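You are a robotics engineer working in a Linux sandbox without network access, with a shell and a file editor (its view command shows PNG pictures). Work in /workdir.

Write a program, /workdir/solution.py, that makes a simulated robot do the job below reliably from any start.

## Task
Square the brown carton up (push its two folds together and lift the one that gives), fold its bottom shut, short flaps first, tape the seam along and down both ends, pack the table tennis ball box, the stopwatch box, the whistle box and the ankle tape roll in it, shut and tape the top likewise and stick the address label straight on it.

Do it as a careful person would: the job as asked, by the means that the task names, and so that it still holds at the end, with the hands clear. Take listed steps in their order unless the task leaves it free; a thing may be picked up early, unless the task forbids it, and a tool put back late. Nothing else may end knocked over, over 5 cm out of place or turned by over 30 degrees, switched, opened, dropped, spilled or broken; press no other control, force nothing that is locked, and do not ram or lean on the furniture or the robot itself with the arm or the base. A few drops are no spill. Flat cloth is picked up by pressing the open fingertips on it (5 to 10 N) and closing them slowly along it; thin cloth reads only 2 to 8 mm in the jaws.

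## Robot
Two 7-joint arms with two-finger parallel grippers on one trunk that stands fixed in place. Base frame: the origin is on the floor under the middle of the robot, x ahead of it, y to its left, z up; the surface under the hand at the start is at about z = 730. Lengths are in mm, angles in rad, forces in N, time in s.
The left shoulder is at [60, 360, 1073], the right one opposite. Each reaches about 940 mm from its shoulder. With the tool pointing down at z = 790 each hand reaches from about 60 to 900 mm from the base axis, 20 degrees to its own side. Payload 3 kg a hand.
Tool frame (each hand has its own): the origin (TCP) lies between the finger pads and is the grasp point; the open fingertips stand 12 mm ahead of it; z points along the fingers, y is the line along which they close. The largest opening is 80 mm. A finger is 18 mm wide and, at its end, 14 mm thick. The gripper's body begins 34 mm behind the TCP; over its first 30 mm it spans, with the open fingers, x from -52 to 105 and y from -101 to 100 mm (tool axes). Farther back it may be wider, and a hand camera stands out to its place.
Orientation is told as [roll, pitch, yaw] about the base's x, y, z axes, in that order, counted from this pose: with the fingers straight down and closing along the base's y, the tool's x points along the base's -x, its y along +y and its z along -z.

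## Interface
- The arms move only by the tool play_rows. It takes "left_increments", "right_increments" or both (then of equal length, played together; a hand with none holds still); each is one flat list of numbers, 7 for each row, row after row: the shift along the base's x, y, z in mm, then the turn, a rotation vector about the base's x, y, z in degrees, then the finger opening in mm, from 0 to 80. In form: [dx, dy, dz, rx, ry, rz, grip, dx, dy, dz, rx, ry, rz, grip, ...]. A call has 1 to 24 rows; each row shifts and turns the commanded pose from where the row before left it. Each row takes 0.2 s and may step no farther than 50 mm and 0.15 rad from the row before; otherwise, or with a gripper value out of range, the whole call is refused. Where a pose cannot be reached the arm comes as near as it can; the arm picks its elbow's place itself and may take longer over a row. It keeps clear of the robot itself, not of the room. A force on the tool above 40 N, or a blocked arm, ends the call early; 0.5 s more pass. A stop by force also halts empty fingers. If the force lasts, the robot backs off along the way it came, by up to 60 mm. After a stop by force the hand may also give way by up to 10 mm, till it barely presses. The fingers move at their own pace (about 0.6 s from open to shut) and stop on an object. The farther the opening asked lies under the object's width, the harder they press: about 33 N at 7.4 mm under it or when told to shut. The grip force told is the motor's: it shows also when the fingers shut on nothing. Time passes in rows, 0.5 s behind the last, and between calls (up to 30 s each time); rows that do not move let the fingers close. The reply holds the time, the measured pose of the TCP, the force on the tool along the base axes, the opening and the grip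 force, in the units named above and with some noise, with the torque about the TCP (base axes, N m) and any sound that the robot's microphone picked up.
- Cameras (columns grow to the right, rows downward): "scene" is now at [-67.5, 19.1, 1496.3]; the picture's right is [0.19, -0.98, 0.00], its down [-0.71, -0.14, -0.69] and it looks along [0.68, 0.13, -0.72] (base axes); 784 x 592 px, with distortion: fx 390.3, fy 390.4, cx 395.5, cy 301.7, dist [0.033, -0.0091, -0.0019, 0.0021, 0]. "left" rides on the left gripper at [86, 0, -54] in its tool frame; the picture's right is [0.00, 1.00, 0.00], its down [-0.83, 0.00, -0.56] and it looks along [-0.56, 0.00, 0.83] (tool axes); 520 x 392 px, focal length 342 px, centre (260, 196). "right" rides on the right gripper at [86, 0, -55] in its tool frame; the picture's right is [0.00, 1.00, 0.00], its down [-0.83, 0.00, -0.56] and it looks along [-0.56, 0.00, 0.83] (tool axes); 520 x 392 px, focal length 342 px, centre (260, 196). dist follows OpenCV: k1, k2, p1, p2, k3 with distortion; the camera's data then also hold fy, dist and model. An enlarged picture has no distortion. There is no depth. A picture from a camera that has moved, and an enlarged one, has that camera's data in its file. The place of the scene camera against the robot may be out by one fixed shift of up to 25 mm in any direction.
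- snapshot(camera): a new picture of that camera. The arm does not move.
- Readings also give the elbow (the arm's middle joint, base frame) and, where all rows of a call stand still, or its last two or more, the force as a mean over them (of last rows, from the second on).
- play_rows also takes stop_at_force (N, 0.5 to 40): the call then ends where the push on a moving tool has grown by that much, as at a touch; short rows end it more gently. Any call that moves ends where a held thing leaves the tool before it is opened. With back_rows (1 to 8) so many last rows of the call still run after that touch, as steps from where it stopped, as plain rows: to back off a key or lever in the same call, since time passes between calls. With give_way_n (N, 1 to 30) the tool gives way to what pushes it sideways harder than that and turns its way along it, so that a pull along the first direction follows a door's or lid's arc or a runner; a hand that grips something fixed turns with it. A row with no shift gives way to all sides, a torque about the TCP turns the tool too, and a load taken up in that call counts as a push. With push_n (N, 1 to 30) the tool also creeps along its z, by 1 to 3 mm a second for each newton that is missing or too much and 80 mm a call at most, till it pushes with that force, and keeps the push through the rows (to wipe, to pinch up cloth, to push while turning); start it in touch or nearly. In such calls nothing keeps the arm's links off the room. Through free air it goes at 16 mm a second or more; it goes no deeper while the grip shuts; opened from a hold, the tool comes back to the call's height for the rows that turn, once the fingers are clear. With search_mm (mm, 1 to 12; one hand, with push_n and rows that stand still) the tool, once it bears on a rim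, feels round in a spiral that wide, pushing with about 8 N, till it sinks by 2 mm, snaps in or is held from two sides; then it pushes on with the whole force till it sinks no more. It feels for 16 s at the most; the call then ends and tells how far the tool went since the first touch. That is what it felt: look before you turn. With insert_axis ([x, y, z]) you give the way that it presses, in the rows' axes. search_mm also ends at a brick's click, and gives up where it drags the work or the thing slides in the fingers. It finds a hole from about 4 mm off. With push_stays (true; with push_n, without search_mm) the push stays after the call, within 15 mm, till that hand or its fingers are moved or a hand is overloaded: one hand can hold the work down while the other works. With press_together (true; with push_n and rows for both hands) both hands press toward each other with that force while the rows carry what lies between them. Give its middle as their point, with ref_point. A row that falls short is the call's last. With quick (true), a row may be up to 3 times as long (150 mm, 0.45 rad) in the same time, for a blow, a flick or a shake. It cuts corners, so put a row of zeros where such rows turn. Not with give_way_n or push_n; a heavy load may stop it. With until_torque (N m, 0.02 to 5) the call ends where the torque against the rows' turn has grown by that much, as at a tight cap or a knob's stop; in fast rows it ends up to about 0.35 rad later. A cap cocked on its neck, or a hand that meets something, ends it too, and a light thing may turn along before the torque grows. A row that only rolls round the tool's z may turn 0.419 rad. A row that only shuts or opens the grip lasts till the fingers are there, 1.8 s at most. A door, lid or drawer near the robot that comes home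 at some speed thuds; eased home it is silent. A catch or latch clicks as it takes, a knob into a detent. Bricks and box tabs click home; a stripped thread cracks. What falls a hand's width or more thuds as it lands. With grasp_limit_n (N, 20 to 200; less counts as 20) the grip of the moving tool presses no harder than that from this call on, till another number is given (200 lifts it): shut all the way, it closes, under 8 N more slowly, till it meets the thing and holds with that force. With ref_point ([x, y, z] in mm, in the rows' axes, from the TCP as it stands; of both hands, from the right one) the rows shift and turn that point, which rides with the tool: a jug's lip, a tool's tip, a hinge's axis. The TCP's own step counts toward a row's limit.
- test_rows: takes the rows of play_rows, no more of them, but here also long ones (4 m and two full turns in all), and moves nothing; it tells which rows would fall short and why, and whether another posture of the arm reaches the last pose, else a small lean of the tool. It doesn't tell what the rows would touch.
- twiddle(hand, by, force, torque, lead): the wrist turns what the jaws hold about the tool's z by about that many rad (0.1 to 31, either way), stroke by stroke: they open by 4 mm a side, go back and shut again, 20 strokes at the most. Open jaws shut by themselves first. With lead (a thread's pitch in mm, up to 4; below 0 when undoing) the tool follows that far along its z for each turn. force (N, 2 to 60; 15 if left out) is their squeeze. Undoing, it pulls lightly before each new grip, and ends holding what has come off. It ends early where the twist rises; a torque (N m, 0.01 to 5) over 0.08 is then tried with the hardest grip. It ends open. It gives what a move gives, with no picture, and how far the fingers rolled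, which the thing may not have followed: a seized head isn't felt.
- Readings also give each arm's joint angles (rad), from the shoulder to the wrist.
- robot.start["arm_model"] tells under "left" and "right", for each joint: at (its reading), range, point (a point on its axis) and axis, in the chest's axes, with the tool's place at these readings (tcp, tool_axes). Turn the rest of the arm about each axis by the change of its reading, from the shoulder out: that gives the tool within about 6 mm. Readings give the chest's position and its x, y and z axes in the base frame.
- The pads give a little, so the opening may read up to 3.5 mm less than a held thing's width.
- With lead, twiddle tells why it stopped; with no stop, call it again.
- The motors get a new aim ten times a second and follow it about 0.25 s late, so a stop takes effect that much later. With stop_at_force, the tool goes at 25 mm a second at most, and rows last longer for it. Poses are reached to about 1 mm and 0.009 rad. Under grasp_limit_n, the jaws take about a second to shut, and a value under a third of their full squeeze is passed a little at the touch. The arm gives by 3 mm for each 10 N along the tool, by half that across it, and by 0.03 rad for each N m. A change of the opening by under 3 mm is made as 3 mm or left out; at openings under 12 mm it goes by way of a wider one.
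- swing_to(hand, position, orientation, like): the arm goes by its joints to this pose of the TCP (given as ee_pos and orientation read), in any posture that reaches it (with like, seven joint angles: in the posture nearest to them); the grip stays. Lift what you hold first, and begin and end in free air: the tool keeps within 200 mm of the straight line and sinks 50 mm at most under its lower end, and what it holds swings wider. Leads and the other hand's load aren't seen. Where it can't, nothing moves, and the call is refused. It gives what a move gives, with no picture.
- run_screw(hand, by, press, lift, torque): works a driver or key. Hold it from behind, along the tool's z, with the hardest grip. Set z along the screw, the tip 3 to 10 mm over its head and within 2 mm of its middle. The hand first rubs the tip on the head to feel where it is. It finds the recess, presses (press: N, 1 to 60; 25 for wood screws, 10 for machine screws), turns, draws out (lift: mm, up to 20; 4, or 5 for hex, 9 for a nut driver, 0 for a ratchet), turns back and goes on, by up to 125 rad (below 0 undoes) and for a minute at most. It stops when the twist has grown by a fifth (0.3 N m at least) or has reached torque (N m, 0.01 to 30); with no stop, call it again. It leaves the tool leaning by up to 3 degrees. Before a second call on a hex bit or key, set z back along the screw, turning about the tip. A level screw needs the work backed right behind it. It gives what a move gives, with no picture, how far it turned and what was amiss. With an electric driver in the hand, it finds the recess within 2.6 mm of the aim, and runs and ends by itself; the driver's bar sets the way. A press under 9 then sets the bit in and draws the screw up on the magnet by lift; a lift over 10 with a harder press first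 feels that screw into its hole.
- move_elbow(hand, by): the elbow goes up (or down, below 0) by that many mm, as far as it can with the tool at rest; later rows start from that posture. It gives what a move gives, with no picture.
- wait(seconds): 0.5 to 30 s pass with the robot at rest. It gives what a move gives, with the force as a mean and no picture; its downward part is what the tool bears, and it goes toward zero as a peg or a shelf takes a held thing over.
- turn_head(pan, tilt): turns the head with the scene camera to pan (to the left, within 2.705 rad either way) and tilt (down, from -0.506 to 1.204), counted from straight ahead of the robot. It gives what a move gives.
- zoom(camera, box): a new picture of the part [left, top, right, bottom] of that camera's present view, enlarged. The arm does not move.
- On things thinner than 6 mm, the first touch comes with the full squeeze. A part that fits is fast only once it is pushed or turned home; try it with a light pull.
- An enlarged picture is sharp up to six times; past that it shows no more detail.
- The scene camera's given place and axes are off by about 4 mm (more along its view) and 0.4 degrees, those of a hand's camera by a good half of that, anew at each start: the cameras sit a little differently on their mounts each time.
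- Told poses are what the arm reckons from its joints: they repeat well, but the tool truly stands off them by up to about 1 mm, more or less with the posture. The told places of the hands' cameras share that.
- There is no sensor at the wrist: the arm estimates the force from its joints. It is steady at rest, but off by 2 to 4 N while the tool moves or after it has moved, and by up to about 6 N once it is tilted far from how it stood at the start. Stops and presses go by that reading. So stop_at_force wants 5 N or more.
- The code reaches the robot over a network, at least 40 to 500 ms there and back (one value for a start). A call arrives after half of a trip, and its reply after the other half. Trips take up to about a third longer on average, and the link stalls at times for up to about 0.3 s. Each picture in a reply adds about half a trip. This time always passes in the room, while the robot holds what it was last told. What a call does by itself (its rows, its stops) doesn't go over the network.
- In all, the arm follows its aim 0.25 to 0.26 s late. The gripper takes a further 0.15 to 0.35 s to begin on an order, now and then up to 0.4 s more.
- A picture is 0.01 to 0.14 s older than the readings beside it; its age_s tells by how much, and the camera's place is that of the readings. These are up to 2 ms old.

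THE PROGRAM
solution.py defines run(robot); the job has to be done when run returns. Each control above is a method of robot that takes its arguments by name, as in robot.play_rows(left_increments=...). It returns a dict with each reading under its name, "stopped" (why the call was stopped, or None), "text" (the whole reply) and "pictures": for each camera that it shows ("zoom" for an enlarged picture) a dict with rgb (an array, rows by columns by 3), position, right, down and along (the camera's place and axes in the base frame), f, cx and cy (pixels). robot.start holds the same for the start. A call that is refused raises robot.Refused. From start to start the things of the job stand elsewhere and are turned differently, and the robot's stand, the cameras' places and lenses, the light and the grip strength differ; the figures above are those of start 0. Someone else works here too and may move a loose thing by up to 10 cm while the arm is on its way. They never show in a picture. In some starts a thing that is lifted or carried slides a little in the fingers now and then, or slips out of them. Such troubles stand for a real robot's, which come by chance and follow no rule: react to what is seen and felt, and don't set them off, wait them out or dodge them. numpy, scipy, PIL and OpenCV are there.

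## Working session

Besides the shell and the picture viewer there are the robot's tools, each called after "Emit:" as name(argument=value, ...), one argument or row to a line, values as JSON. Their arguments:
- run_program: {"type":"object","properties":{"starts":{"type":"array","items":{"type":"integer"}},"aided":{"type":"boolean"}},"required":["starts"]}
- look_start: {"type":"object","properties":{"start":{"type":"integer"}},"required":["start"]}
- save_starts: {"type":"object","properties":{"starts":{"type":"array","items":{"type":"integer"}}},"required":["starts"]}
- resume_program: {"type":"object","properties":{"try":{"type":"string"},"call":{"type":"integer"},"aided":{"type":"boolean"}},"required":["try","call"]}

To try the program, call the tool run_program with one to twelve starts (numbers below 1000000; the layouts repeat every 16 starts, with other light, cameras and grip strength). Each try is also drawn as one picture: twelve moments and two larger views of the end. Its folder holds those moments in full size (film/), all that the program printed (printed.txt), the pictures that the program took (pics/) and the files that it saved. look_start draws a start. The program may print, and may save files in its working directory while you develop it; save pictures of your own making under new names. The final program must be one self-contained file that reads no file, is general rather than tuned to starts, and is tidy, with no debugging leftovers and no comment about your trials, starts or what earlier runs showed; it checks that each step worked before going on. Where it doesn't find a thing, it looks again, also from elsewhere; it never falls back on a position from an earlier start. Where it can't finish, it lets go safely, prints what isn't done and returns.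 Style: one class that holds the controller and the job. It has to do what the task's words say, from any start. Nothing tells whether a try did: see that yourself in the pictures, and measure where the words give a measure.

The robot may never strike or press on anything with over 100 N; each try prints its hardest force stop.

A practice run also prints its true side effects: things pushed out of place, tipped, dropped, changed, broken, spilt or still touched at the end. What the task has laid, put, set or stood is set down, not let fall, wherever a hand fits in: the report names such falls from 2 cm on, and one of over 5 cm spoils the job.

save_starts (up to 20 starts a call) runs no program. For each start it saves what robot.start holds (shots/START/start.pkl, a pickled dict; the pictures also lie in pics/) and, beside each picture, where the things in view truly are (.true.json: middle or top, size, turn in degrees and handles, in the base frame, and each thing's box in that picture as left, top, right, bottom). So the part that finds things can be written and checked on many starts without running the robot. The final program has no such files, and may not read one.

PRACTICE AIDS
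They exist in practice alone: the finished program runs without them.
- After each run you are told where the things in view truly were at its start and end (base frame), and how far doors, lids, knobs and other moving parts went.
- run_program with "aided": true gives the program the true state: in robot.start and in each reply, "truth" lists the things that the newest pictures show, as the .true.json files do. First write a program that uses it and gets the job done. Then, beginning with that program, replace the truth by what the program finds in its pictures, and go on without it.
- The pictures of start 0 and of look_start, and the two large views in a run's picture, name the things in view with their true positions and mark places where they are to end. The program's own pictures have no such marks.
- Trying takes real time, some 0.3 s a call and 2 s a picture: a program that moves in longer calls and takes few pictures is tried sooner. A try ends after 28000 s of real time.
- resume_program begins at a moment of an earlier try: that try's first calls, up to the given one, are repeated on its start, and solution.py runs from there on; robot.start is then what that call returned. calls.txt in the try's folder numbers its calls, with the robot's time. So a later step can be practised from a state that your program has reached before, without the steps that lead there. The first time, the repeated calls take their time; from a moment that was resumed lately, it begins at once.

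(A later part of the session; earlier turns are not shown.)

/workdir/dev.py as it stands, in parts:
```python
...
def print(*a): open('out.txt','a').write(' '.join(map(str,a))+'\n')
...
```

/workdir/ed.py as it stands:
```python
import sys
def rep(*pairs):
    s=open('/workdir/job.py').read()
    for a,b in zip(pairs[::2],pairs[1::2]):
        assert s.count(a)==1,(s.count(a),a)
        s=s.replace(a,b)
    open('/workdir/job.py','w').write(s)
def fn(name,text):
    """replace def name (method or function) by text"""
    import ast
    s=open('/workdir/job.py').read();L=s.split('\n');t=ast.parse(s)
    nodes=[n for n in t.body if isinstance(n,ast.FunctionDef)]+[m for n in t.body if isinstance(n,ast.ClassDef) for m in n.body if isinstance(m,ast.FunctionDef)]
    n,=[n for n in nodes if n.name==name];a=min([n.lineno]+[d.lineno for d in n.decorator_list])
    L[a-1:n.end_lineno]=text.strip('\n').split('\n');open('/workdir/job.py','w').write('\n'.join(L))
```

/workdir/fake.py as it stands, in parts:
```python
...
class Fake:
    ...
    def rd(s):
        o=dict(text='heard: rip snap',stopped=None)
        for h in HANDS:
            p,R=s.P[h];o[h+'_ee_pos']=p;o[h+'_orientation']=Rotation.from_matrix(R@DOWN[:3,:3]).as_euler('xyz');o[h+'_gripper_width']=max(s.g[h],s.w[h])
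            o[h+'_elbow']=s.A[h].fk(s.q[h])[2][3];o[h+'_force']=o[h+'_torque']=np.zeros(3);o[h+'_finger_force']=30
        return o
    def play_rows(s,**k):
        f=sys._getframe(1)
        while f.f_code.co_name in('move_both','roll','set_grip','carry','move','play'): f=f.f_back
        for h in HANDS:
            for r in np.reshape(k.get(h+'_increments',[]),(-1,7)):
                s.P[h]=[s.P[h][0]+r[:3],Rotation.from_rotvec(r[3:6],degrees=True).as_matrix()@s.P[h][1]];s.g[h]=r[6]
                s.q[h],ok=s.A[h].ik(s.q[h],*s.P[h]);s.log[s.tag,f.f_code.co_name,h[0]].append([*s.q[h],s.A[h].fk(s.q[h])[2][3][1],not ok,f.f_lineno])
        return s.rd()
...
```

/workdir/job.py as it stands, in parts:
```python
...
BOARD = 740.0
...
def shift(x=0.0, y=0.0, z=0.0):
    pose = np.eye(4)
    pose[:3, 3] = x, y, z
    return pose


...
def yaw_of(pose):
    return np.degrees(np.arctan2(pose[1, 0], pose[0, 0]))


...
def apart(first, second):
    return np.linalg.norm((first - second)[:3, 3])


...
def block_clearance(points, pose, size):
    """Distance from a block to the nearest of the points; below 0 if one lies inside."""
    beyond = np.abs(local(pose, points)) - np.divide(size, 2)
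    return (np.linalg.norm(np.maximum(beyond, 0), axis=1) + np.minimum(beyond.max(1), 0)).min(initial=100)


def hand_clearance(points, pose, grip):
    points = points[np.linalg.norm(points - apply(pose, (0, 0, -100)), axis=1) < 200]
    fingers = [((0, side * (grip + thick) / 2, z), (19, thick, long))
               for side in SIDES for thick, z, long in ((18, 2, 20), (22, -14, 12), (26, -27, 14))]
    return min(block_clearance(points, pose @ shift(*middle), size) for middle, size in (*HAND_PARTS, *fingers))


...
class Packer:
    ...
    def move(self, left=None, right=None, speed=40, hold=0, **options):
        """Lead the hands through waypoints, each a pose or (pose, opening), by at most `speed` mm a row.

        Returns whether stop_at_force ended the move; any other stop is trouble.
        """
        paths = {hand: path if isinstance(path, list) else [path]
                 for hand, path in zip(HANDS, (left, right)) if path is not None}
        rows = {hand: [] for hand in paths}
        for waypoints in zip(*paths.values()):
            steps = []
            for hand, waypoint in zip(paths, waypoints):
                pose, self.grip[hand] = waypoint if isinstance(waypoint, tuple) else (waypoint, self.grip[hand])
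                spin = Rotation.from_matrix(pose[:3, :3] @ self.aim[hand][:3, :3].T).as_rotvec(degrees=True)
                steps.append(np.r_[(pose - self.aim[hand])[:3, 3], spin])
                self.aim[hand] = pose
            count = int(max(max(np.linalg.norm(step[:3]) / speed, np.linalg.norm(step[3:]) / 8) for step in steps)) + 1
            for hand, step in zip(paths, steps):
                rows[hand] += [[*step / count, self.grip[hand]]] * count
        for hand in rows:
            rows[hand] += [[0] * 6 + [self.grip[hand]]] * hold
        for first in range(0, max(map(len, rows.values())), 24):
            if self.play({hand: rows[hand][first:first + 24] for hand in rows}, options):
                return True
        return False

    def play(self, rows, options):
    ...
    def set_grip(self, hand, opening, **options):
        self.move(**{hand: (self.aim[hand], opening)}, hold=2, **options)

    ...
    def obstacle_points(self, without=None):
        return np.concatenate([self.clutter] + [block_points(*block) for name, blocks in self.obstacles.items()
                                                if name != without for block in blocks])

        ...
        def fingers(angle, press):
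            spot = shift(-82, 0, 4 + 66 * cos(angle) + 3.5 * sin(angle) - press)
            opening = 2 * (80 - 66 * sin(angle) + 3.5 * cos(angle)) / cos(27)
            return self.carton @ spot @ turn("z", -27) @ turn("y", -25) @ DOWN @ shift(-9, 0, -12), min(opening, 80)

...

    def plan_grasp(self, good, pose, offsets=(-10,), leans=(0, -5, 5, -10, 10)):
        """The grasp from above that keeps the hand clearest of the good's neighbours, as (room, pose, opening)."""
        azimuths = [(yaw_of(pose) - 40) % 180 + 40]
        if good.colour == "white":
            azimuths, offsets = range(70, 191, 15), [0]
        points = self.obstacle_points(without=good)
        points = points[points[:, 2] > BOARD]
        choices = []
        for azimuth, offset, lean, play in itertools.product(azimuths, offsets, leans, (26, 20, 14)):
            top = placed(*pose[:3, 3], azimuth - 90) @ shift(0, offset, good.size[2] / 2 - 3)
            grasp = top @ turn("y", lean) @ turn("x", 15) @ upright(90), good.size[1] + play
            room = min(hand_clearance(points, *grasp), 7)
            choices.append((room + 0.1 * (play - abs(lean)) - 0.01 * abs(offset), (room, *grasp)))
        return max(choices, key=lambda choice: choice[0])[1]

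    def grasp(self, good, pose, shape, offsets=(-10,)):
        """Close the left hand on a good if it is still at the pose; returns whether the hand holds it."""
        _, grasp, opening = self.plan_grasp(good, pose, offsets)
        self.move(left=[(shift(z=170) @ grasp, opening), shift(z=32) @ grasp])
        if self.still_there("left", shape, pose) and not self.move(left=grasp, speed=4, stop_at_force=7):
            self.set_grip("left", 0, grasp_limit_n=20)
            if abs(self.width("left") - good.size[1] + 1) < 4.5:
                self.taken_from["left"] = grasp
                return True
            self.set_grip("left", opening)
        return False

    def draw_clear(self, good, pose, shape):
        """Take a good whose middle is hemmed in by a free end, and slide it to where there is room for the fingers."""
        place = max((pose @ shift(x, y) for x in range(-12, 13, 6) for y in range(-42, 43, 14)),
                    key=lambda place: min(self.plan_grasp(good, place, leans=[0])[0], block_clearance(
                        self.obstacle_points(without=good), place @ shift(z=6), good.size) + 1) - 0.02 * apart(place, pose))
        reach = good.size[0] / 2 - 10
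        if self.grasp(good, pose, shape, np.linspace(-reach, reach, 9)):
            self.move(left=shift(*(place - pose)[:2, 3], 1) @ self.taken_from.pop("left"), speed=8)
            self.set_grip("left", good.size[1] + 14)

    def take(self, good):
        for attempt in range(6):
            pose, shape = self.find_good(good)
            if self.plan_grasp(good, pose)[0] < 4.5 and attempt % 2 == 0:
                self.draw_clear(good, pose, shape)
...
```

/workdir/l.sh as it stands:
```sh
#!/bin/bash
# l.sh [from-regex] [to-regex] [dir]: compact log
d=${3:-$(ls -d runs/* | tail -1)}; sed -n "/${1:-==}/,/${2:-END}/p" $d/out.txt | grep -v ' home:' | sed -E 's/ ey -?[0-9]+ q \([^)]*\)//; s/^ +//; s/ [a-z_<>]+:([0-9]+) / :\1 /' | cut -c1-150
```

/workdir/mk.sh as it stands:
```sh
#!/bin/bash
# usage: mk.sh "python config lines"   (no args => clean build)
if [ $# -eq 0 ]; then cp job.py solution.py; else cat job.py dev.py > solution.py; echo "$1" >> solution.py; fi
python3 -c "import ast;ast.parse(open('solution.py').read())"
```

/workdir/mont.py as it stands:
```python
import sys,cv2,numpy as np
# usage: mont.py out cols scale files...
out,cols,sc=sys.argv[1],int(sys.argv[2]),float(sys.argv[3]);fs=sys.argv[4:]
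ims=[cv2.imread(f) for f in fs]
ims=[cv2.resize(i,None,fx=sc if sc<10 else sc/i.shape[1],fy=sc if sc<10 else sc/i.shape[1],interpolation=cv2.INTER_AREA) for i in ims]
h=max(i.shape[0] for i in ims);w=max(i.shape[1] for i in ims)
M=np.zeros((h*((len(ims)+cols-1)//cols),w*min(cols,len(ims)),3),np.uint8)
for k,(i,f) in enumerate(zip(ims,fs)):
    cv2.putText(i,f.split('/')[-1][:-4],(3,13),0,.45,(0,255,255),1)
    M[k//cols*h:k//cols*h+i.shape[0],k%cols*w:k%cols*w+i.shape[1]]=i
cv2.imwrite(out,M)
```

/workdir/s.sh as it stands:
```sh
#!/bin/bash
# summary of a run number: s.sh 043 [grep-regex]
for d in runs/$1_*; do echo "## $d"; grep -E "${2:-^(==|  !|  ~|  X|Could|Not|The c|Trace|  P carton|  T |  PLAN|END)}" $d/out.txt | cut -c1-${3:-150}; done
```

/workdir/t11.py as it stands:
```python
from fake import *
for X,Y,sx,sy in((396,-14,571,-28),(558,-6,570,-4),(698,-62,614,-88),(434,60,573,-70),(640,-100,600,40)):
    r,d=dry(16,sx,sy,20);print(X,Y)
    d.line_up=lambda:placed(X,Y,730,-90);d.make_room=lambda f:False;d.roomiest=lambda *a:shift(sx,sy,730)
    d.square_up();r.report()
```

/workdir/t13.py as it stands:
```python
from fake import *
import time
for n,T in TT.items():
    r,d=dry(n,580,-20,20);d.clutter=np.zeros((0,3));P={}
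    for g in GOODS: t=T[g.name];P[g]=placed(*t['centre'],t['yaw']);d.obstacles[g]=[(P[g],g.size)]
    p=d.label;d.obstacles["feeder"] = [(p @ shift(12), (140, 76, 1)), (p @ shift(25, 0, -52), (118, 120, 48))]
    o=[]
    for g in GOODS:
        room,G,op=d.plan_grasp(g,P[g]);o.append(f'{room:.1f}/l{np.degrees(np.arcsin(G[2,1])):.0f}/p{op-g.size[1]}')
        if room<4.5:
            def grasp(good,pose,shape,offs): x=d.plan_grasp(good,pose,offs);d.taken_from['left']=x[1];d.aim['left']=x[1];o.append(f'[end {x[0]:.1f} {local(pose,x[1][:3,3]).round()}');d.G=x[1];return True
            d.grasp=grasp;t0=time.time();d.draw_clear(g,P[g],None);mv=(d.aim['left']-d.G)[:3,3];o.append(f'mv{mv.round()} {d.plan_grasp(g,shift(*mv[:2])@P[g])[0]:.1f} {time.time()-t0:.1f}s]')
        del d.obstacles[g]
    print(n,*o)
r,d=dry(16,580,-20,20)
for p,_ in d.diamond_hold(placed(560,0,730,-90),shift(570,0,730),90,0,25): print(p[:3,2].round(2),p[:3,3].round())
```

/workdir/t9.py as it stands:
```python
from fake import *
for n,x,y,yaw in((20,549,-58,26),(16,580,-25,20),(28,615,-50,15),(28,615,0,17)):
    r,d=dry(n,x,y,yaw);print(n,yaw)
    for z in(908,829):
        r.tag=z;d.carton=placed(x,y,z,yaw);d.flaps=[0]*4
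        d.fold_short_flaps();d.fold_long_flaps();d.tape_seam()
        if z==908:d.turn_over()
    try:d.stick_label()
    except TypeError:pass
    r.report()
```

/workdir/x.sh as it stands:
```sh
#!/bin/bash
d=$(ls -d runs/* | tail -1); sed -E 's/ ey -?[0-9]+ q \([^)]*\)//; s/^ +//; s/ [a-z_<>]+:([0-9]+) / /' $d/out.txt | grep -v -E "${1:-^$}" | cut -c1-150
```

```bash
cd /workdir && python3 - <<'E'
from ed import *
rep("""    fingers = [((0, side * (grip + thick) / 2, z), (19, thick, long))
               for side in SIDES for thick, z, long in ((18, 2, 20), (22, -14, 12), (26, -27, 14))]""",
"""    fingers = [((0, side * (grip + thick) / 2, z), (19, thick, 12))
               for side in SIDES for thick, z in ((15, 6), (19, -6), (23, -18), (26, -30))]""",
"def plan_grasp(self, good, pose, offsets=(-10,), leans","def plan_grasp(self, good, pose, anywhere=False, leans",
"""        azimuths = [(yaw_of(pose) - 40) % 180 + 40]
""","""        azimuths, half = [(yaw_of(pose) - 40) % 180 + 40], good.size[0] / 2
        offsets = [offset for offset in range(-55, 56, 5)
                   if abs(offset) <= half - 12 and (anywhere or abs(offset + 10) + half < 66)]
""",
"""        \"\"\"The grasp from above that keeps the hand clearest of the good's neighbours, as (room, pose, opening).\"\"\"
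""","""        \"\"\"The grasp from above that keeps the hand clearest of the good's neighbours, as (room, pose, opening).

        Unless it may be anywhere along the good, it is one with which the good fits into the carton.
        \"\"\"
""",
"def grasp(self, good, pose, shape, offsets=(-10,)):","def grasp(self, good, pose, shape, anywhere=False):",
"self.plan_grasp(good, pose, offsets)","self.plan_grasp(good, pose, anywhere)")
fn('draw_clear','''
    def draw_clear(self, good, pose, shape):
        """Take a good whose middle is hemmed in by a free end, and slide it to where there is room for the fingers."""
        points = self.obstacle_points(without=good)

        def worth(place):
            room = block_clearance(points[points[:, 2] > BOARD], place, good.size)
            return min(room, self.plan_grasp(good, place, leans=[0])[0]) - 0.02 * apart(place, pose)

        place = max((pose @ shift(x, y) for x in range(-56, 57, 14) for y in range(-12, 13, 4)), key=worth)
        if self.grasp(good, pose, shape, anywhere=True):
            self.move(left=shift(*(place - pose)[:2, 3]) @ self.taken_from.pop("left"), speed=8)
            self.set_grip("left", good.size[1] + 14)
''')
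E
sed -i 's/def grasp(good,pose,shape,offs): x=d.plan_grasp(good,pose,offs)/def grasp(good,pose,shape,anywhere): x=d.plan_grasp(good,pose,anywhere)/' t13.py; python3 t13.py | head -16; sed -i 's/except TypeError/except AttributeError/' t9.py; python3 t9.py | grep -E '^[0-9]|tape'
cat >> t11.py <<'E'
    if X==396: v=np.array(r.log['','square_up','l']);print(v[::5,:8].round(1))
E
python3 t11.py | head -32
```

```text
16 7.0/l0/p20 7.0/l0/p26 6.9/l-10/p26 7.0/l0/p26
17 7.0/l0/p20 7.0/l0/p26 7.0/l0/p26 7.0/l0/p26
18 7.0/l0/p20 7.0/l0/p26 7.0/l0/p26 7.0/l0/p26
19 7.0/l10/p14 7.0/l0/p26 5.6/l-10/p26 7.0/l0/p26
20 7.0/l0/p20 7.0/l0/p26 6.2/l0/p26 7.0/l0/p26
21 7.0/l10/p14 7.0/l0/p26 6.7/l-10/p26 7.0/l0/p26
22 6.7/l0/p20 7.0/l0/p26 6.7/l-10/p26 7.0/l0/p26
23 7.0/l5/p14 7.0/l0/p26 6.2/l-10/p26 7.0/l0/p26
24 6.9/l10/p14 7.0/l0/p26 6.9/l-10/p26 7.0/l0/p26
25 -0.6/l5/p20 [end 7.0 [-20.   0.  18.] mv[ 1. 42.  0.] 6.9 0.4s] 7.0/l0/p26 7.0/l-10/p26 7.0/l0/p26
26 7.0/l0/p20 7.0/l0/p26 6.9/l-10/p26 7.0/l0/p26
27 7.0/l5/p14 7.0/l0/p26 7.0/l-10/p26 7.0/l0/p26
28 1.4/l10/p14 [end 7.0 [40. -0. 18.] mv[ -4. -28.   0.] 7.0 0.4s] 7.0/l0/p26 6.7/l-10/p26 7.0/l0/p26
29 6.2/l10/p14 7.0/l0/p26 6.6/l-10/p26 7.0/l0/p26
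30 7.0/l0/p20 7.0/l0/p26 7.0/l-10/p26 7.0/l0/p26
31 7.0/l5/p14 7.0/l0/p26 6.6/l-5/p26 7.0/l0/p26
20 26
   908 tape_seam r q4=2.93@936
   829 tape_seam r q4=2.89@936
   829 tape_seam l q7=1.78@932 ey=434.23@939
16 20
   908 tape_seam r q4=2.93@936
   829 tape_seam r q4=2.88@936
   829 tape_seam l ey=467.65@932
28 15
   908 tape_seam r q4=2.90@936
   908 tape_seam l ey=451.15@932
   829 tape_seam l ey=470.44@932
28 17
   829 tape_seam l ey=502.22@932
396 -14
    square_up l q4=2.88@776 ey=574.31@776
    square_up r q4=2.92@776
[[ -0.   -0.5   0.1   2.6   0.1   1.   -0.1 344.4]
 [  0.2  -0.5   0.1   2.8   0.1   0.8  -0.6 362.2]
 [  0.4  -0.3   0.    2.9   0.2   0.5  -1.2 358.8]
 [  0.4   0.3   0.2   2.7   0.9   0.   -1.8 275.7]
 [  0.3   0.4   0.3   2.7   0.9  -0.   -1.9 274. ]
 [  0.4   0.4   0.3   2.7   0.9  -0.   -1.8 265.2]
 [  0.4   0.4   0.3   2.7   0.9  -0.   -1.8 263.1]
 [  0.4   0.4   0.2   2.7   0.9  -0.   -1.8 257.3]
 [ -0.3   0.5   0.9   2.7   1.2  -0.1  -2.3 359. ]
 [ -0.9   0.9   1.3   2.7   1.1  -0.2  -2.5 520.5]
 [ -1.    0.7   1.4   2.7   1.6   0.3  -2.9 492. ]
 [ -1.1   0.7   1.5   2.7   1.6   0.4  -2.9 503.2]
 [ -0.8   0.1   1.2   2.7   1.7   1.   -2.6 340.6]
 [ -0.8   0.2   1.2   2.5   1.4   1.   -2.1 383.8]
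 [ -0.7   0.5   1.    2.4   1.2   1.1  -1.6 428.7]
 [ -0.6   0.7   0.9   2.2   1.2   1.1  -1.3 449.3]
 [ -0.5   0.9   0.8   2.    1.2   1.1  -1.  451.7]
 [  0.1   0.5   0.2   2.1   1.3   1.2  -1.  333.9]
 [  0.1   0.5   0.1   2.1   1.3   1.2  -1.  339.9]
 [  0.    0.4   0.1   2.1   1.2   1.2  -0.9 349.1]]
558 -6
698 -62
434 60
640 -100
    square_up l ey=442.01@776
```

```bash
cd /workdir && python3 - <<'E'
from ed import *
rep("""        for first in range(0, max(map(len, rows.values())), 24):
            if self.play({hand: rows[hand][first:first + 24] for hand in rows}, options):
                return True
        return False
""","""        while any(rows.values()):
            count = self.rows_at_once(rows)
            if self.play({hand: rows[hand][:count] for hand in rows}, options):
                return True
            rows = {hand: rows[hand][count:] for hand in rows}
        return False

    def rows_at_once(self, rows):
        \"\"\"Few where the left hand turns, since its elbow then swings out, fastest with the wrist straight.\"\"\"
        if "left" not in rows:
            return 24
        turned = np.linalg.norm(np.array(rows["left"])[:24, 3:6], axis=1).cumsum()
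        most = 9 if abs(self.state["left_joint angles"][5]) < 0.3 else 200 if "right" in rows else 45
        return max(np.count_nonzero(turned < most), 2)
""")
s=open('fake.py').read()
s=s.replace("o[h+'_finger_force']=30","o[h+'_finger_force']=30;o[h+'_joint angles']=s.q[h]").replace("'move','play')","'move','play','swing')")
open('fake.py','w').write(s)
E
sed -i '$d' t11.py; python3 t11.py;  python3 t9.py | grep -E '^[0-9]|ey='; ./mk.sh "FAILS=0;WATCH=('pack',)"
```

```text
396 -14
    square_up l q4=2.88@786 ey=555.51@786
    square_up r q4=2.92@786
558 -6
698 -62
434 60
640 -100
    square_up l ey=442.01@786
20 26
   829 tape_seam l q7=1.78@942 ey=434.23@949
16 20
28 15
   829 tape_seam l ey=430.36@942
28 17
   829 tape_seam l ey=444.62@942
```

Emit:
run_program(
  starts=[20,22,28],
  aided=true,
)

```text
start 20: the program ran to its end; ended at 279 s after 149 calls; force stops 0; side effects: none; picture: runs/055_start20/film.png
truly, at the start (base frame, mm): table tennis ball box middle [324.0, 408.0, 761.0], turned 85.0 degrees; brown carton inside top [365.0, 136.0, 813.0], turned -94.0 degrees; stopwatch box middle [408.0, 445.0, 755.0], turned 85.0 degrees; whistle box middle [393.0, 336.0, 754.0], turned 85.0 degrees; ankle tape roll middle [469.0, 359.0, 759.0], turned 85.0 degrees; address label middle [589.0, 260.0, 805.0], turned -70.0 degrees; gear board middle [399.0, 401.0, 735.0], turned 85.0 degrees; yellow plug middle [563.0, 514.0, 737.0], turned 90.0 degrees; blue plug middle [563.0, 486.0, 737.0], turned 90.0 degrees; yellow plug middle [563.0, 546.0, 737.0], turned 90.0 degrees; red plug middle [563.0, 574.0, 737.0], turned 90.0 degrees; blue plug middle [563.0, 454.0, 737.0], turned 90.0 degrees; red plug middle [563.0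, 606.0, 737.0], turned 90.0 degrees; brown carton left top flap middle [499.0, 158.0, 738.0], turned to 0.0 degrees (shut 90.0, open 0.0); brown carton front top flap middle [501.0, 127.0, 732.0], turned to 0.0 degrees (shut 90.0, open 0.0); brown carton back top flap middle [491.0, -32.0, 741.0], turned to 0.0 degrees (shut 90.0, open 0.0)
truly, at the end (base frame, mm): brown carton middle [513.0, 47.0, 861.0], turned -151.0 degrees; table tennis ball box middle [324.0, 408.0, 761.0], turned 85.0 degrees; brown carton inside top [552.0, -25.0, 906.0], turned -151.0 degrees; stopwatch box middle [408.0, 445.0, 755.0], turned 85.0 degrees; whistle box middle [393.0, 336.0, 754.0], turned 85.0 degrees; ankle tape roll middle [469.0, 359.0, 759.0], turned 85.0 degrees; address label middle [589.0, 260.0, 805.0], turned -70.0 degrees; red tape gun middle [466.0, -337.0, 769.0], turned 4.0 degrees; brown carton right bottom flap middle [490.0, -59.0, 908.0], turned to 90.0 degrees (shut 90.0, open 0.0); brown carton right wall middle [454.0, -79.0, 861.0], turned to 90.2 degrees (shut 90.0, open 0.0); brown carton back bottom flap middle [572.0, -61.0, 912.0], turned to 90.3 degrees (shut 90.0, open 0.0); tape gun board middle [478.0, -341.0, 735.0], turned -86.0 degrees; brown carton back wall middle [592.0, -96.0, 861.0], turned to 89.8 degrees (shut 90.0, open 0.0); gear board middle [399.0, 401.0, 735.0], turned 85.0 degrees; label feeder middle [613.0, 269.0, 767.0], turned -70.0 degrees; brown carton front bottom flap middle [532.0, 11.0, 912.0], turned to 90.3 degrees (shut 90.0, open 0.0)
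truly, parts that move: brown carton left top flap turns from 90 (shut) to 0 (open) degrees: 0 at the start, 0 to 0 on the way, 0 at the end; brown carton front top flap turns from 90 (shut) to 0 (open) degrees: 0 at the start, -0.1 to 1.9 on the way, 1.2 at the end; brown carton back top flap turns from 90 (shut) to 0 (open) degrees: 0 at the start, -0.1 to 3.9 on the way, 1.2 at the end; brown carton left wall turns from 90 (shut) to 0 (open) degrees: 2 at the start, 2 to 135 on the way, 90.2 at the end; brown carton back wall turns from 90 (shut) to 0 (open) degrees: 178 at the start, 45 to 178 on the way, 89.8 at the end; brown carton left bottom flap turns from 90 (shut) to 0 (open) degrees: 0 at the start, 0 to 123.7 on the way, 90 at the end; brown carton front bottom flap turns from 90 (shut) to 0 (open) degrees: 0 at the start, -0.5 to 90.3 on the way, 90.3 at the end; brown carton back bottom flap turns from 90 (shut) to 0 (open) degrees: 0 at the start, -4.5 to 90.3 on the way, 90.3 at the end

start 22: the program ran to its end; ended at 327 s after 181 calls; force stops 0; side effects: table tennis ball box was let fall 3 cm into its place; picture: runs/055_start22/film.png
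truly, at the start (base frame, mm): brown carton middle [555.0, 57.0, 732.0], turned -71.0 degrees; table tennis ball box middle [627.0, 344.0, 761.0], turned -99.0 degrees; brown carton inside top [512.0, 43.0, 813.0], turned -71.0 degrees; stopwatch box middle [541.0, 312.0, 755.0], turned -99.0 degrees; whistle box middle [563.0, 420.0, 754.0], turned -99.0 degrees; ankle tape roll middle [485.0, 402.0, 759.0], turned -99.0 degrees; address label middle [759.0, 338.0, 805.0], turned -110.0 degrees; brown carton back bottom flap middle [521.0, -124.0, 741.0], turned to 0.0 degrees (shut 90.0, open 0.0); brown carton front bottom flap middle [468.0, 27.0, 732.0], turned to 0.0 degrees (shut 90.0, open 0.0); gear board middle [553.0, 356.0, 735.0], turned -99.0 degrees; brown carton back wall middle [607.0, -94.0, 741.0], turned to 178.0 degrees (shut 90.0, open 0.0); brown carton left bottom flap middle [462.0, 57.0, 738.0], turned to 0.0 degrees (shut 90.0, open 0.0); brown carton left wall middle [545.0, 86.0, 738.0], turned to 2.0 degrees (shut 90.0, open 0.0); brown carton back top flap middle [694.0, -64.0, 741.0], turned to 0.0 degrees (shut 90.0, open 0.0); blue plug middle [713.0, 504.0, 737.0], turned 90.0 degrees; blue plug middle [713.0, 536.0, 737.0], turned 90.0 degrees
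truly, at the end (base frame, mm): brown carton middle [551.0, 52.0, 782.0], turned 22.0 degrees; table tennis ball box middle [626.0, 336.0, 761.0], turned -97.0 degrees; stopwatch box middle [541.0, 312.0, 755.0], turned -99.0 degrees; whistle box middle [563.0, 420.0, 754.0], turned -99.0 degrees; ankle tape roll middle [485.0, 402.0, 759.0], turned -99.0 degrees; address label middle [759.0, 338.0, 805.0], turned -110.0 degrees; brown carton left top flap middle [478.0, -66.0, 870.0], turned to -0.0 degrees (shut 90.0, open 0.0); brown carton back top flap middle [612.0, -99.0, 874.0], turned to 1.1 degrees (shut 90.0, open 0.0); brown carton front top flap middle [551.0, 52.0, 874.0], turned to -0.0 degrees (shut 90.0, open 0.0); gear board middle [553.0, 356.0, 735.0], turned -99.0 degrees; red tape gun middle [615.0, -328.0, 769.0], turned 6.0 degrees; tape gun board middle [622.0, -332.0, 735.0], turned -84.0 degrees; brown carton left wall middle [478.0, -66.0, 782.0], turned to 90.1 degrees (shut 90.0, open 0.0); brown carton back wall middle [612.0, -100.0, 782.0], turned to 89.9 degrees (shut 90.0, open 0.0); brown carton right top flap middle [685.0, 18.0, 870.0], turned to 0.0 degrees (shut 90.0, open 0.0); brown carton left bottom flap middle [516.0, -51.0, 736.0], turned to 90.0 degrees (shut 90.0, open 0.0)
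truly, parts that move: brown carton back bottom flap turns from 90 (shut) to 0 (open) degrees: 0 at the start, -4.3 to 90.3 on the way, 90.3 at the end; brown carton front bottom flap turns from 90 (shut) to 0 (open) degrees: 0 at the start, -1.7 to 90.3 on the way, 90.3 at the end; brown carton back wall turns from 90 (shut) to 0 (open) degrees: 178 at the start, 45 to 178 on the way, 89.9 at the end; brown carton left bottom flap turns from 90 (shut) to 0 (open) degrees: 0 at the start, 0 to 123.5 on the way, 90 at the end; brown carton left wall turns from 90 (shut) to 0 (open) degrees: 2 at the start, 2 to 135 on the way, 90.1 at the end; brown carton back top flap turns from 90 (shut) to 0 (open) degrees: 0 at the start, 0 to 4.2 on the way, 1.1 at the end; brown carton front top flap turns from 90 (shut) to 0 (open) degrees: 0 at the start, -0.2 to 1.7 on the way, -0 at the end; brown carton left top flap turns from 90 (shut) to 0 (open) degrees: 0 at the start, 0 to 0 on the way, -0 at the end

start 28: the program ran to its end; ended at 334 s after 150 calls; force stops 0; side effects: none; picture: runs/055_start28/film.png
truly, at the start (base frame, mm): brown carton middle [673.0, 5.0, 732.0], turned -99.0 degrees; table tennis ball box middle [733.0, 260.0, 761.0], turned -90.0 degrees; brown carton inside top [629.0, 12.0, 813.0], turned -99.0 degrees; stopwatch box middle [653.0, 215.0, 755.0], turned -90.0 degrees; whistle box middle [658.0, 325.0, 754.0], turned -90.0 degrees; ankle tape roll middle [584.0, 295.0, 759.0], turned -90.0 degrees; address label middle [842.0, 264.0, 805.0], turned -96.0 degrees; brown carton back bottom flap middle [559.0, -139.0, 741.0], turned to 0.0 degrees (shut 90.0, open 0.0); brown carton right bottom flap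 middle [558.0, -169.0, 735.0], turned to -0.0 degrees (shut 90.0, open 0.0); brown carton back wall middle [649.0, -153.0, 741.0], turned to 178.0 degrees (shut 90.0, open 0.0); brown carton back top flap middle [740.0, -166.0, 741.0], turned to 0.0 degrees (shut 90.0, open 0.0); brown carton front bottom flap middle [583.0, 19.0, 732.0], turned to 0.0 degrees (shut 90.0, open 0.0); brown carton left bottom flap middle [591.0, 48.0, 738.0], turned to 0.0 degrees (shut 90.0, open 0.0); brown carton left wall middle [678.0, 35.0, 738.0], turned to 2.0 degrees (shut 90.0, open 0.0); red tape gun middle [717.0, -372.0, 769.0], turned -9.0 degrees; brown carton front top flap middle [763.0, -8.0, 732.0], turned to 0.0 degrees (shut 90.0, open 0.0)
truly, at the end (base frame, mm): brown carton middle [586.0, 28.0, 861.0], turned -165.0 degrees; table tennis ball box middle [733.0, 260.0, 761.0], turned -90.0 degrees; brown carton inside top [608.0, -51.0, 906.0], turned -165.0 degrees; stopwatch box middle [653.0, 215.0, 755.0], turned -90.0 degrees; whistle box middle [658.0, 325.0, 754.0], turned -90.0 degrees; ankle tape roll middle [584.0, 295.0, 759.0], turned -90.0 degrees; address label middle [842.0, 264.0, 805.0], turned -96.0 degrees; brown carton right bottom flap middle [539.0, -69.0, 908.0], turned to 90.0 degrees (shut 90.0, open 0.0); brown carton right wall middle [500.0, -80.0, 861.0], turned to 90.1 degrees (shut 90.0, open 0.0); brown carton back bottom flap middle [619.0, -90.0, 912.0], turned to 90.3 degrees (shut 90.0, open 0.0); brown carton back wall middle [630.0, -130.0, 861.0], turned to 89.9 degrees (shut 90.0, open 0.0); brown carton front bottom flap middle [597.0, -11.0, 912.0], turned to 90.3 degrees (shut 90.0, open 0.0); brown carton right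 top flap middle [500.0, -80.0, 774.0], turned to 0.0 degrees (shut 90.0, open 0.0); gear board middle [658.0, 260.0, 735.0], turned -90.0 degrees; brown carton back top flap middle [629.0, -129.0, 770.0], turned to 1.2 degrees (shut 90.0, open 0.0); brown carton left bottom flap middle [677.0, -32.0, 908.0], turned to 90.0 degrees (shut 90.0, open 0.0)
truly, parts that move: brown carton back bottom flap turns from 90 (shut) to 0 (open) degrees: 0 at the start, -4.3 to 90.3 on the way, 90.3 at the end; brown carton right bottom flap turns from 90 (shut) to 0 (open) degrees: -0 at the start, -0 to 122.8 on the way, 90 at the end; brown carton back wall turns from 90 (shut) to 0 (open) degrees: 178 at the start, 45 to 178 on the way, 89.9 at the end; brown carton back top flap turns from 90 (shut) to 0 (open) degrees: 0 at the start, 0 to 3.5 on the way, 1.2 at the end; brown carton front bottom flap turns from 90 (shut) to 0 (open) degrees: 0 at the start, -1 to 90.3 on the way, 90.3 at the end; brown carton left bottom flap turns from 90 (shut) to 0 (open) degrees: 0 at the start, 0 to 123.3 on the way, 90 at the end; brown carton left wall turns from 90 (shut) to 0 (open) degrees: 2 at the start, 2 to 135 on the way, 90.1 at the end; brown carton front top flap turns from 90 (shut) to 0 (open) degrees: 0 at the start, 0 to 1.9 on the way, 1 at the end
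```

```bash
cd /workdir && ./s.sh 055 '^(== [tps][aut]|  ! c[0-9]+ [^h]|  !.*(thud|crack)|  ~|  X|Could|Not|The c|Trace|END|  taped|  G|  P still)' 110
```

```text
## runs/055_start20
== tape the bottom c104 t184.2 real216
  ~ c134 red tape gun moved (-5,0,1) t 0
  taped 1.0
  taped 1.0
  taped 0.0
  X 
Could not tape the bottom: the tape does not cover the seam and both ends
END t279.4 real352
## runs/055_start22
== tape the bottom c107 t187.3 real215
  taped 1.0
  taped 1.0
  taped 1.0
== turn the carton over c150 t275.3 real341
== pack the table tennis ball box c161 t301.2 real368
  P still True 0.57 0.57
  ~ c170 table tennis ball box moved (-1,-8,0) t 0
  ! c171 stopped in row 1 (left hand): the held thing left the tool; cp is now the measured one
  X move:1225 < take:1053 < pack:1069
Could not pack the table tennis ball box: stopped in row 1 (left hand): the held thing left the tool; the comm
  ! c176 stopped in row 4 (left hand): changed by as much as was asked; cp now lies on the row's line, as far 
END t327.3 real393
## runs/055_start28
== tape the bottom c103 t221.2 real244
  taped 1.0
  taped 1.0
  taped 0.0
  X 
Could not tape the bottom: the tape does not cover the seam and both ends
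END t334.1 real401
```

```bash
cd /workdir && for s in 20 22 28; do grep -E 'tape_seam:94[0-8]|hold_long|heard' runs/055_start$s/out.txt | sed -E 's/ ey -?[0-9]+ q \([^)]*\)//; s/^ +//; s/ [a-z_]+:/ :/' | cut -c1-120 | grep -v ':942' | tail -n +2; echo; done; ./l.sh 'pack the' 'c177' runs/055_start22 | cut -c1-110;  python3 mont.py v/m.png 3 520 $(ls runs/055_start20/pics/*left.png | tail -1) $(ls runs/055_start28/pics/*left.png | tail -1) $(ls runs/055_start22/pics/*left.png | tail -3 | head -1)
```

```text
L :920 c115 (486,-65,928) e (0.5,-1.4,7.4) F (-2,0,19) w 31.9 
R :940 c117 (690,49,1048) e (1.1,0.5,0.6) F (1,-1,-6) w 22.0 Tq[0.45, -0.18, 0.33]
! c118 : rip, rip
R :941 c118 (601,0,1110) e (0.3,0.1,4.6) F (1,-1,5) w 23.9 Tq[0.53, -0.64, 0.23]
! c121 : rip
L :943 c122 (528,23,928) e (0.6,-1.3,9.2) F (-4,0,22) w 69.9 
! c123 : rip, rip, rip
! c124 : rip, rip
R :944 c124 (342,-139,1040) e (-0.1,0.7,0.2) F (-1,-1,-5) w 22.0 Tq[0.21, -0.21, 0.26]
! c125 : rip
R :946 c125 (324,-148,980) e (-1.2,0.6,0.3) F (-3,-4,-7) w 22.4 Tq[0.25, 0.17, 0.29]
! c126 : rip, snap
R :947 c126 (373,-122,1028) e (-1.3,-0.2,1.2) F (-5,-5,-6) w 22.8 Tq[0.21, 0.25, 0.17]
R :948 c127 (398,-109,1141) e (-0.3,0.6,0.6) F (-0,-3,-8) w 22.0 Tq[0.71, -0.1, 0.04]

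L :920 c118 (510,-56,928) e (0.3,-1.1,7.7) F (0,-1,19) w 32.2 
R :940 c120 (723,34,1048) e (-1.1,0.8,0.2) F (-4,0,-5) w 22.0 Tq[0.08, 0.42, -0.03]
! c121 : rip, rip, rip, rip
R :941 c121 (630,-4,1110) e (-1.0,0.5,4.6) F (-2,3,5) w 22.0 Tq[-0.06, 0.4, 0.08]
L :943 c125 (562,26,928) e (0.3,-1.4,9.5) F (-3,-1,22) w 69.9 
! c126 : rip, rip, rip
! c127 : rip, rip
R :944 c127 (356,-116,1041) e (-2.0,-1.3,1.0) F (-6,2,-3) w 21.8 Tq[0.01, 0.5, -0.13]
! c128 : rip, rip
R :946 c128 (337,-124,980) e (-3.5,-1.7,0.2) F (-10,-1,-4) w 22.3 Tq[-0.46, 1.14, -0.14]
! c129 : snap
R :947 c129 (390,-103,1027) e (-3.0,-1.5,0.3) F (-8,-1,-6) w 22.3 Tq[-0.28, 1.18, -0.01]
R :948 c130 (416,-92,1141) e (-1.6,-1.1,1.0) F (-4,1,-5) w 22.1 Tq[-0.07, 0.48, -0.04]

L :920 c114 (534,-74,929) e (0.4,-1.4,8.4) F (-1,-0,16) w 32.2 
R :940 c116 (757,-13,1048) e (-1.1,-0.7,0.7) F (-2,-0,-5) w 22.0 Tq[0.09, 0.28, 0.0]
! c117 : rip, rip, rip
R :941 c117 (659,-39,1109) e (-1.1,-0.9,3.6) F (-3,3,3) w 22.0 Tq[0.13, 0.3, -0.37]
L :943 c123 (596,3,929) e (-0.0,-0.3,9.8) F (-5,1,21) w 69.8 
! c124 : rip, rip, rip
! c125 : rip, rip, rip
R :944 c125 (373,-112,1041) e (-2.4,0.4,1.0) F (-2,2,-2) w 21.8 Tq[0.05, 0.36, -0.19]
! c126 : rip, rip
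R :946 c126 (354,-117,980) e (-4.2,0.4,0.0) F (-6,1,-4) w 22.1 Tq[-0.21, 1.1, -0.09]
! c127 : snap
R :947 c127 (408,-103,1027) e (-3.7,0.1,0.4) F (-9,-1,-4) w 22.1 Tq[-0.15, 1.24, -0.23]
R :948 c128 (436,-96,1141) e (-1.9,0.0,0.7) F (-3,1,-6) w 22.1 Tq[-0.13, 0.35, -0.41]

== pack the table tennis ball box c161 t301.2 real368
P table tennis ball box (627,346,81) s0.75 err (-2.2,-0.1,0.1) z740.0 t0
L :1024 c166 (626,336,812) e (-0.1,-0.4,0.8) F (2,0,1) w 61.7 
P still True 0.57 0.57
L :1025 c168 (626,336,778) e (0.3,-0.0,-0.6) F (1,0,-1) w 61.7 
L :1026 c169 (625,336,778) e (-0.3,-0.0,-0.5) F (1,1,-1) w 41.2 
~ c170 table tennis ball box moved (-1,-8,0) t 0
L :1052 c170 (626,336,824) e (-0.1,-0.0,-0.4) F (1,0,0) w 35.6 
! c171 stopped in row 1 (left hand): the held thing left the tool; cp is now the measured one
L :1053 c171 (626,336,827) e (0.0,0.0,0.0) F (1,0,-0) w 29.4 
X :1225 < take:1053 < pack:1069
T (582,-24,829,22) t 90
Could not pack the table tennis ball box: stopped in row 1 (left hand): the held thing left the tool; the comm
L :532 c174 (626,336,999) e (0.2,0.2,0.4) F (1,1,-0) w 0.0 
L :534 c175 (626,336,804) e (-0.2,-0.1,-0.4) F (1,0,0) w 0.0 
! c176 stopped in row 4 (left hand): changed by as much as was asked; cp now lies on the row's line, as far al
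L :535 c176 (626,336,796) e (0.0,0.0,0.0) F (1,0,1) w 0.0 
L :536 c177 (626,336,797) e (0.0,-0.1,0.2) F (1,1,0) w 23.9 
```

View /workdir/v/m.png

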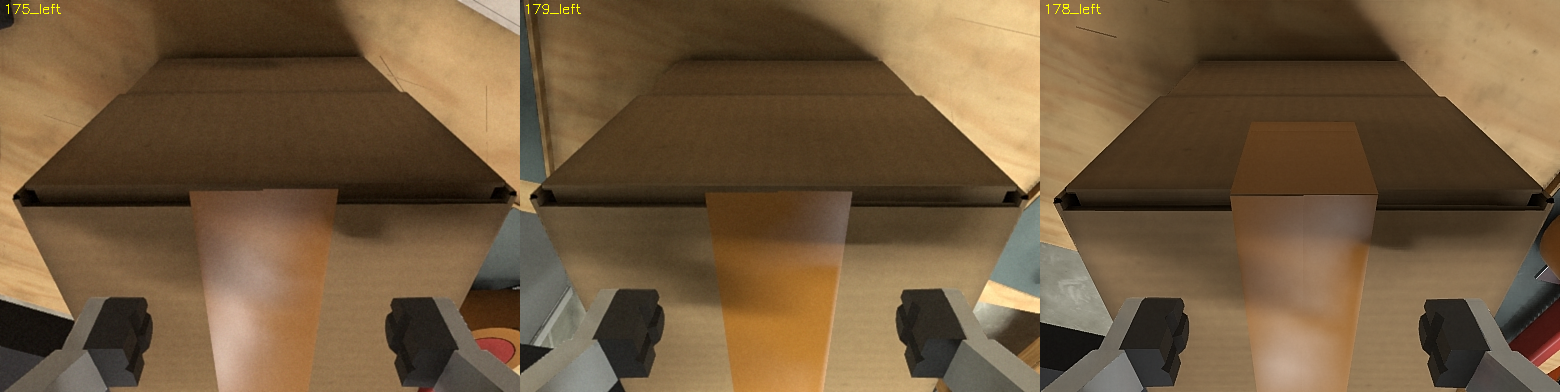

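```bash
cd /workdir && ./mk.sh "AT=('055_start20',117)
def main(d):
    C=d.carton
    for y,x in ((-52,122),(0,119),(52,114)):
        d.carton=C@shift(0,y)
        d.roll([(135,-60,85)],15);d.roll([(x,-60,85)],4);d.roll([(x,-40,85)]);d.roll([(x,-10,85)]);d.peek()
        d.roll([(140,-10,85),(140,50,85)],20)
    d.carton=C
    d.roll([(100,120,85)],30);d.move(right=shift(-100,-300,0)@d.aim['right'])
    d.move(left=shift(z=120)@d.aim['left']);d.home('left')
    d.move(left=[d.carton @ shift(60, 60, 130) @ upright(80), d.carton @ shift(100, 0, 85) @ upright(0)]);d.wrist_view('left')
"
```

```text
(no output)
```

Emit:
resume_program(
  try="055_start20",
  call=117,
  aided=true,
)

```text
start 20: the program ran to its end; ended at 249 s after 28 calls; force stops 0; side effects: parcel gun is still touched; picture: runs/056_start20/film.png
truly, at the start (base frame, mm): table tennis ball box middle [324.0, 408.0, 761.0], turned 85.0 degrees; brown carton inside top [365.0, 136.0, 813.0], turned -94.0 degrees; stopwatch box middle [408.0, 445.0, 755.0], turned 85.0 degrees; whistle box middle [393.0, 336.0, 754.0], turned 85.0 degrees; ankle tape roll middle [469.0, 359.0, 759.0], turned 85.0 degrees; address label middle [589.0, 260.0, 805.0], turned -70.0 degrees; gear board middle [399.0, 401.0, 735.0], turned 85.0 degrees; yellow plug middle [563.0, 514.0, 737.0], turned 90.0 degrees; blue plug middle [563.0, 486.0, 737.0], turned 90.0 degrees; yellow plug middle [563.0, 546.0, 737.0], turned 90.0 degrees; red plug middle [563.0, 574.0, 737.0], turned 90.0 degrees; blue plug middle [563.0, 454.0, 737.0], turned 90.0 degrees; red plug middle [563.0, 606.0, 737.0], turned 90.0 degrees; brown carton left top flap middle [499.0, 158.0, 738.0], turned to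 0.0 degrees (shut 90.0, open 0.0); brown carton front top flap middle [501.0, 127.0, 732.0], turned to 0.0 degrees (shut 90.0, open 0.0); brown carton back top flap middle [491.0, -32.0, 741.0], turned to 0.0 degrees (shut 90.0, open 0.0)
truly, at the end (base frame, mm): brown carton middle [512.0, 45.0, 861.0], turned -150.0 degrees; table tennis ball box middle [324.0, 408.0, 761.0], turned 85.0 degrees; brown carton inside top [553.0, -25.0, 906.0], turned -150.0 degrees; stopwatch box middle [408.0, 445.0, 755.0], turned 85.0 degrees; whistle box middle [393.0, 336.0, 754.0], turned 85.0 degrees; ankle tape roll middle [469.0, 359.0, 759.0], turned 85.0 degrees; address label middle [589.0, 260.0, 805.0], turned -70.0 degrees; red tape gun middle [578.0, -259.0, 1172.0], turned 34.0 degrees; brown carton left bottom flap middle [615.0, 10.0, 910.0], turned to 87.4 degrees (shut 90.0, open 0.0); brown carton back bottom flap middle [578.0, -68.0, 937.0], turned to 52.6 degrees (shut 90.0, open 0.0); brown carton front bottom flap middle [528.0, 17.0, 937.0], turned to 52.5 degrees (shut 90.0, open 0.0); brown carton left wall middle [650.0, 31.0, 861.0], turned to 90.0 degrees (shut 90.0, open 0.0); brown carton back wall middle [595.0, -96.0, 861.0], turned to 90.0 degrees (shut 90.0, open 0.0); brown carton right bottom flap middle [492.0, -61.0, 910.0], turned to 87.4 degrees (shut 90.0, open 0.0); brown carton left top flap middle [650.0, 31.0, 774.0], turned to -0.0 degrees (shut 90.0, open 0.0); brown carton right wall middle [457.0, -82.0, 861.0], turned to 90.0 degrees (shut 90.0, open 0.0)
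truly, parts that move: brown carton left top flap turns from 90 (shut) to 0 (open) degrees: 0 at the start, 0 to 0 on the way, -0 at the end; brown carton front top flap turns from 90 (shut) to 0 (open) degrees: 0 at the start, 0 to 2 on the way, 1.2 at the end; brown carton back top flap turns from 90 (shut) to 0 (open) degrees: 0 at the start, 0 to 4 on the way, 2.2 at the end; brown carton left wall turns from 90 (shut) to 0 (open) degrees: 2 at the start, 2 to 135 on the way, 90 at the end; brown carton back wall turns from 90 (shut) to 0 (open) degrees: 178 at the start, 45 to 178 on the way, 90 at the end; brown carton left bottom flap turns from 90 (shut) to 0 (open) degrees: 0 at the start, 0 to 124.2 on the way, 87.4 at the end; brown carton front bottom flap turns from 90 (shut) to 0 (open) degrees: 0 at the start, 0 to 90.3 on the way, 52.5 at the end; brown carton back bottom flap turns from 90 (shut) to 0 (open) degrees: 0 at the start, -5.1 to 90.3 on the way, 52.6 at the end
```

```bash
cd /workdir && ./x.sh '^L'; cp $(ls runs/056*/pics/*left.png | tail -1) v/m.png
```

```text
R c118 (714,3,1030) e (0.1,0.5,0.6) F (1,0,-8) w 22.0 Tq[0.39, -0.22, 0.25]
R c119 (704,-2,1030) e (0.8,1.1,0.7) F (2,0,-7) w 22.0 Tq[0.71, -0.69, 0.25]
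R c120 (704,-3,1050) e (0.8,0.8,0.5) F (2,-1,-8) w 22.0 Tq[0.83, -0.59, 0.17]
R c121 (704,-3,1080) e (1.0,0.8,0.9) F (2,1,-7) w 22.0 Tq[0.64, -0.52, 0.21]
T (555,-27,908,31) t 90
G gun in hand (2,0,2) (2,1,1) ff 21.3
R c123 (718,6,1140) e (-0.3,0.9,0.4) F (-2,-2,-6) w 22.0 Tq[0.38, -0.23, 0.03]
R c124 (690,49,1030) e (1.0,0.6,0.6) F (-0,-1,-6) w 22.0 Tq[0.33, -0.18, 0.07]
R c125 (677,42,1030) e (1.5,1.0,1.2) F (2,-1,-7) w 22.0 Tq[0.84, -0.5, 0.18]
R c126 (676,42,1050) e (1.0,0.8,0.7) F (2,-2,-8) w 22.0 Tq[0.86, -0.46, 0.09]
R c127 (676,41,1080) e (0.5,0.7,0.6) F (3,-1,-8) w 22.0 Tq[0.94, -0.61, 0.19]
T (555,-28,908,31) t 90
G gun in hand (2,0,2) (2,0,1) ff 20.7
R c129 (694,51,1141) e (0.0,0.5,1.5) F (-0,-3,-7) w 22.0 Tq[0.34, -0.21, 0.05]
R c130 (665,95,1030) e (0.4,0.9,0.6) F (2,-2,-7) w 22.0 Tq[0.55, -0.1, 0.36]
R c131 (648,85,1031) e (1.5,0.9,1.9) F (2,0,-6) w 22.0 Tq[0.72, -0.65, 0.18]
R c132 (648,85,1051) e (1.5,0.9,1.7) F (2,-0,-6) w 22.0 Tq[0.59, -0.68, 0.15]
R c133 (647,85,1081) e (1.1,0.6,2.0) F (2,-1,-7) w 22.0 Tq[0.73, -0.62, 0.19]
T (555,-28,908,31) t 90
G gun in hand (2,-1,2) (1,1,1) ff 21.0
R c135 (669,97,1140) e (0.2,0.5,0.7) F (-0,-1,-6) w 22.0 Tq[0.43, -0.28, 0.12]
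R c136 (659,32,1210) e (0.7,0.3,0.9) F (-1,-1,-6) w 22.0 Tq[0.38, -0.17, 0.12]
R c137 (559,-268,1211) e (0.5,0.8,1.4) F (1,-3,-8) w 22.0 Tq[0.57, -0.01, 0.31]
END t248.8 real55
```

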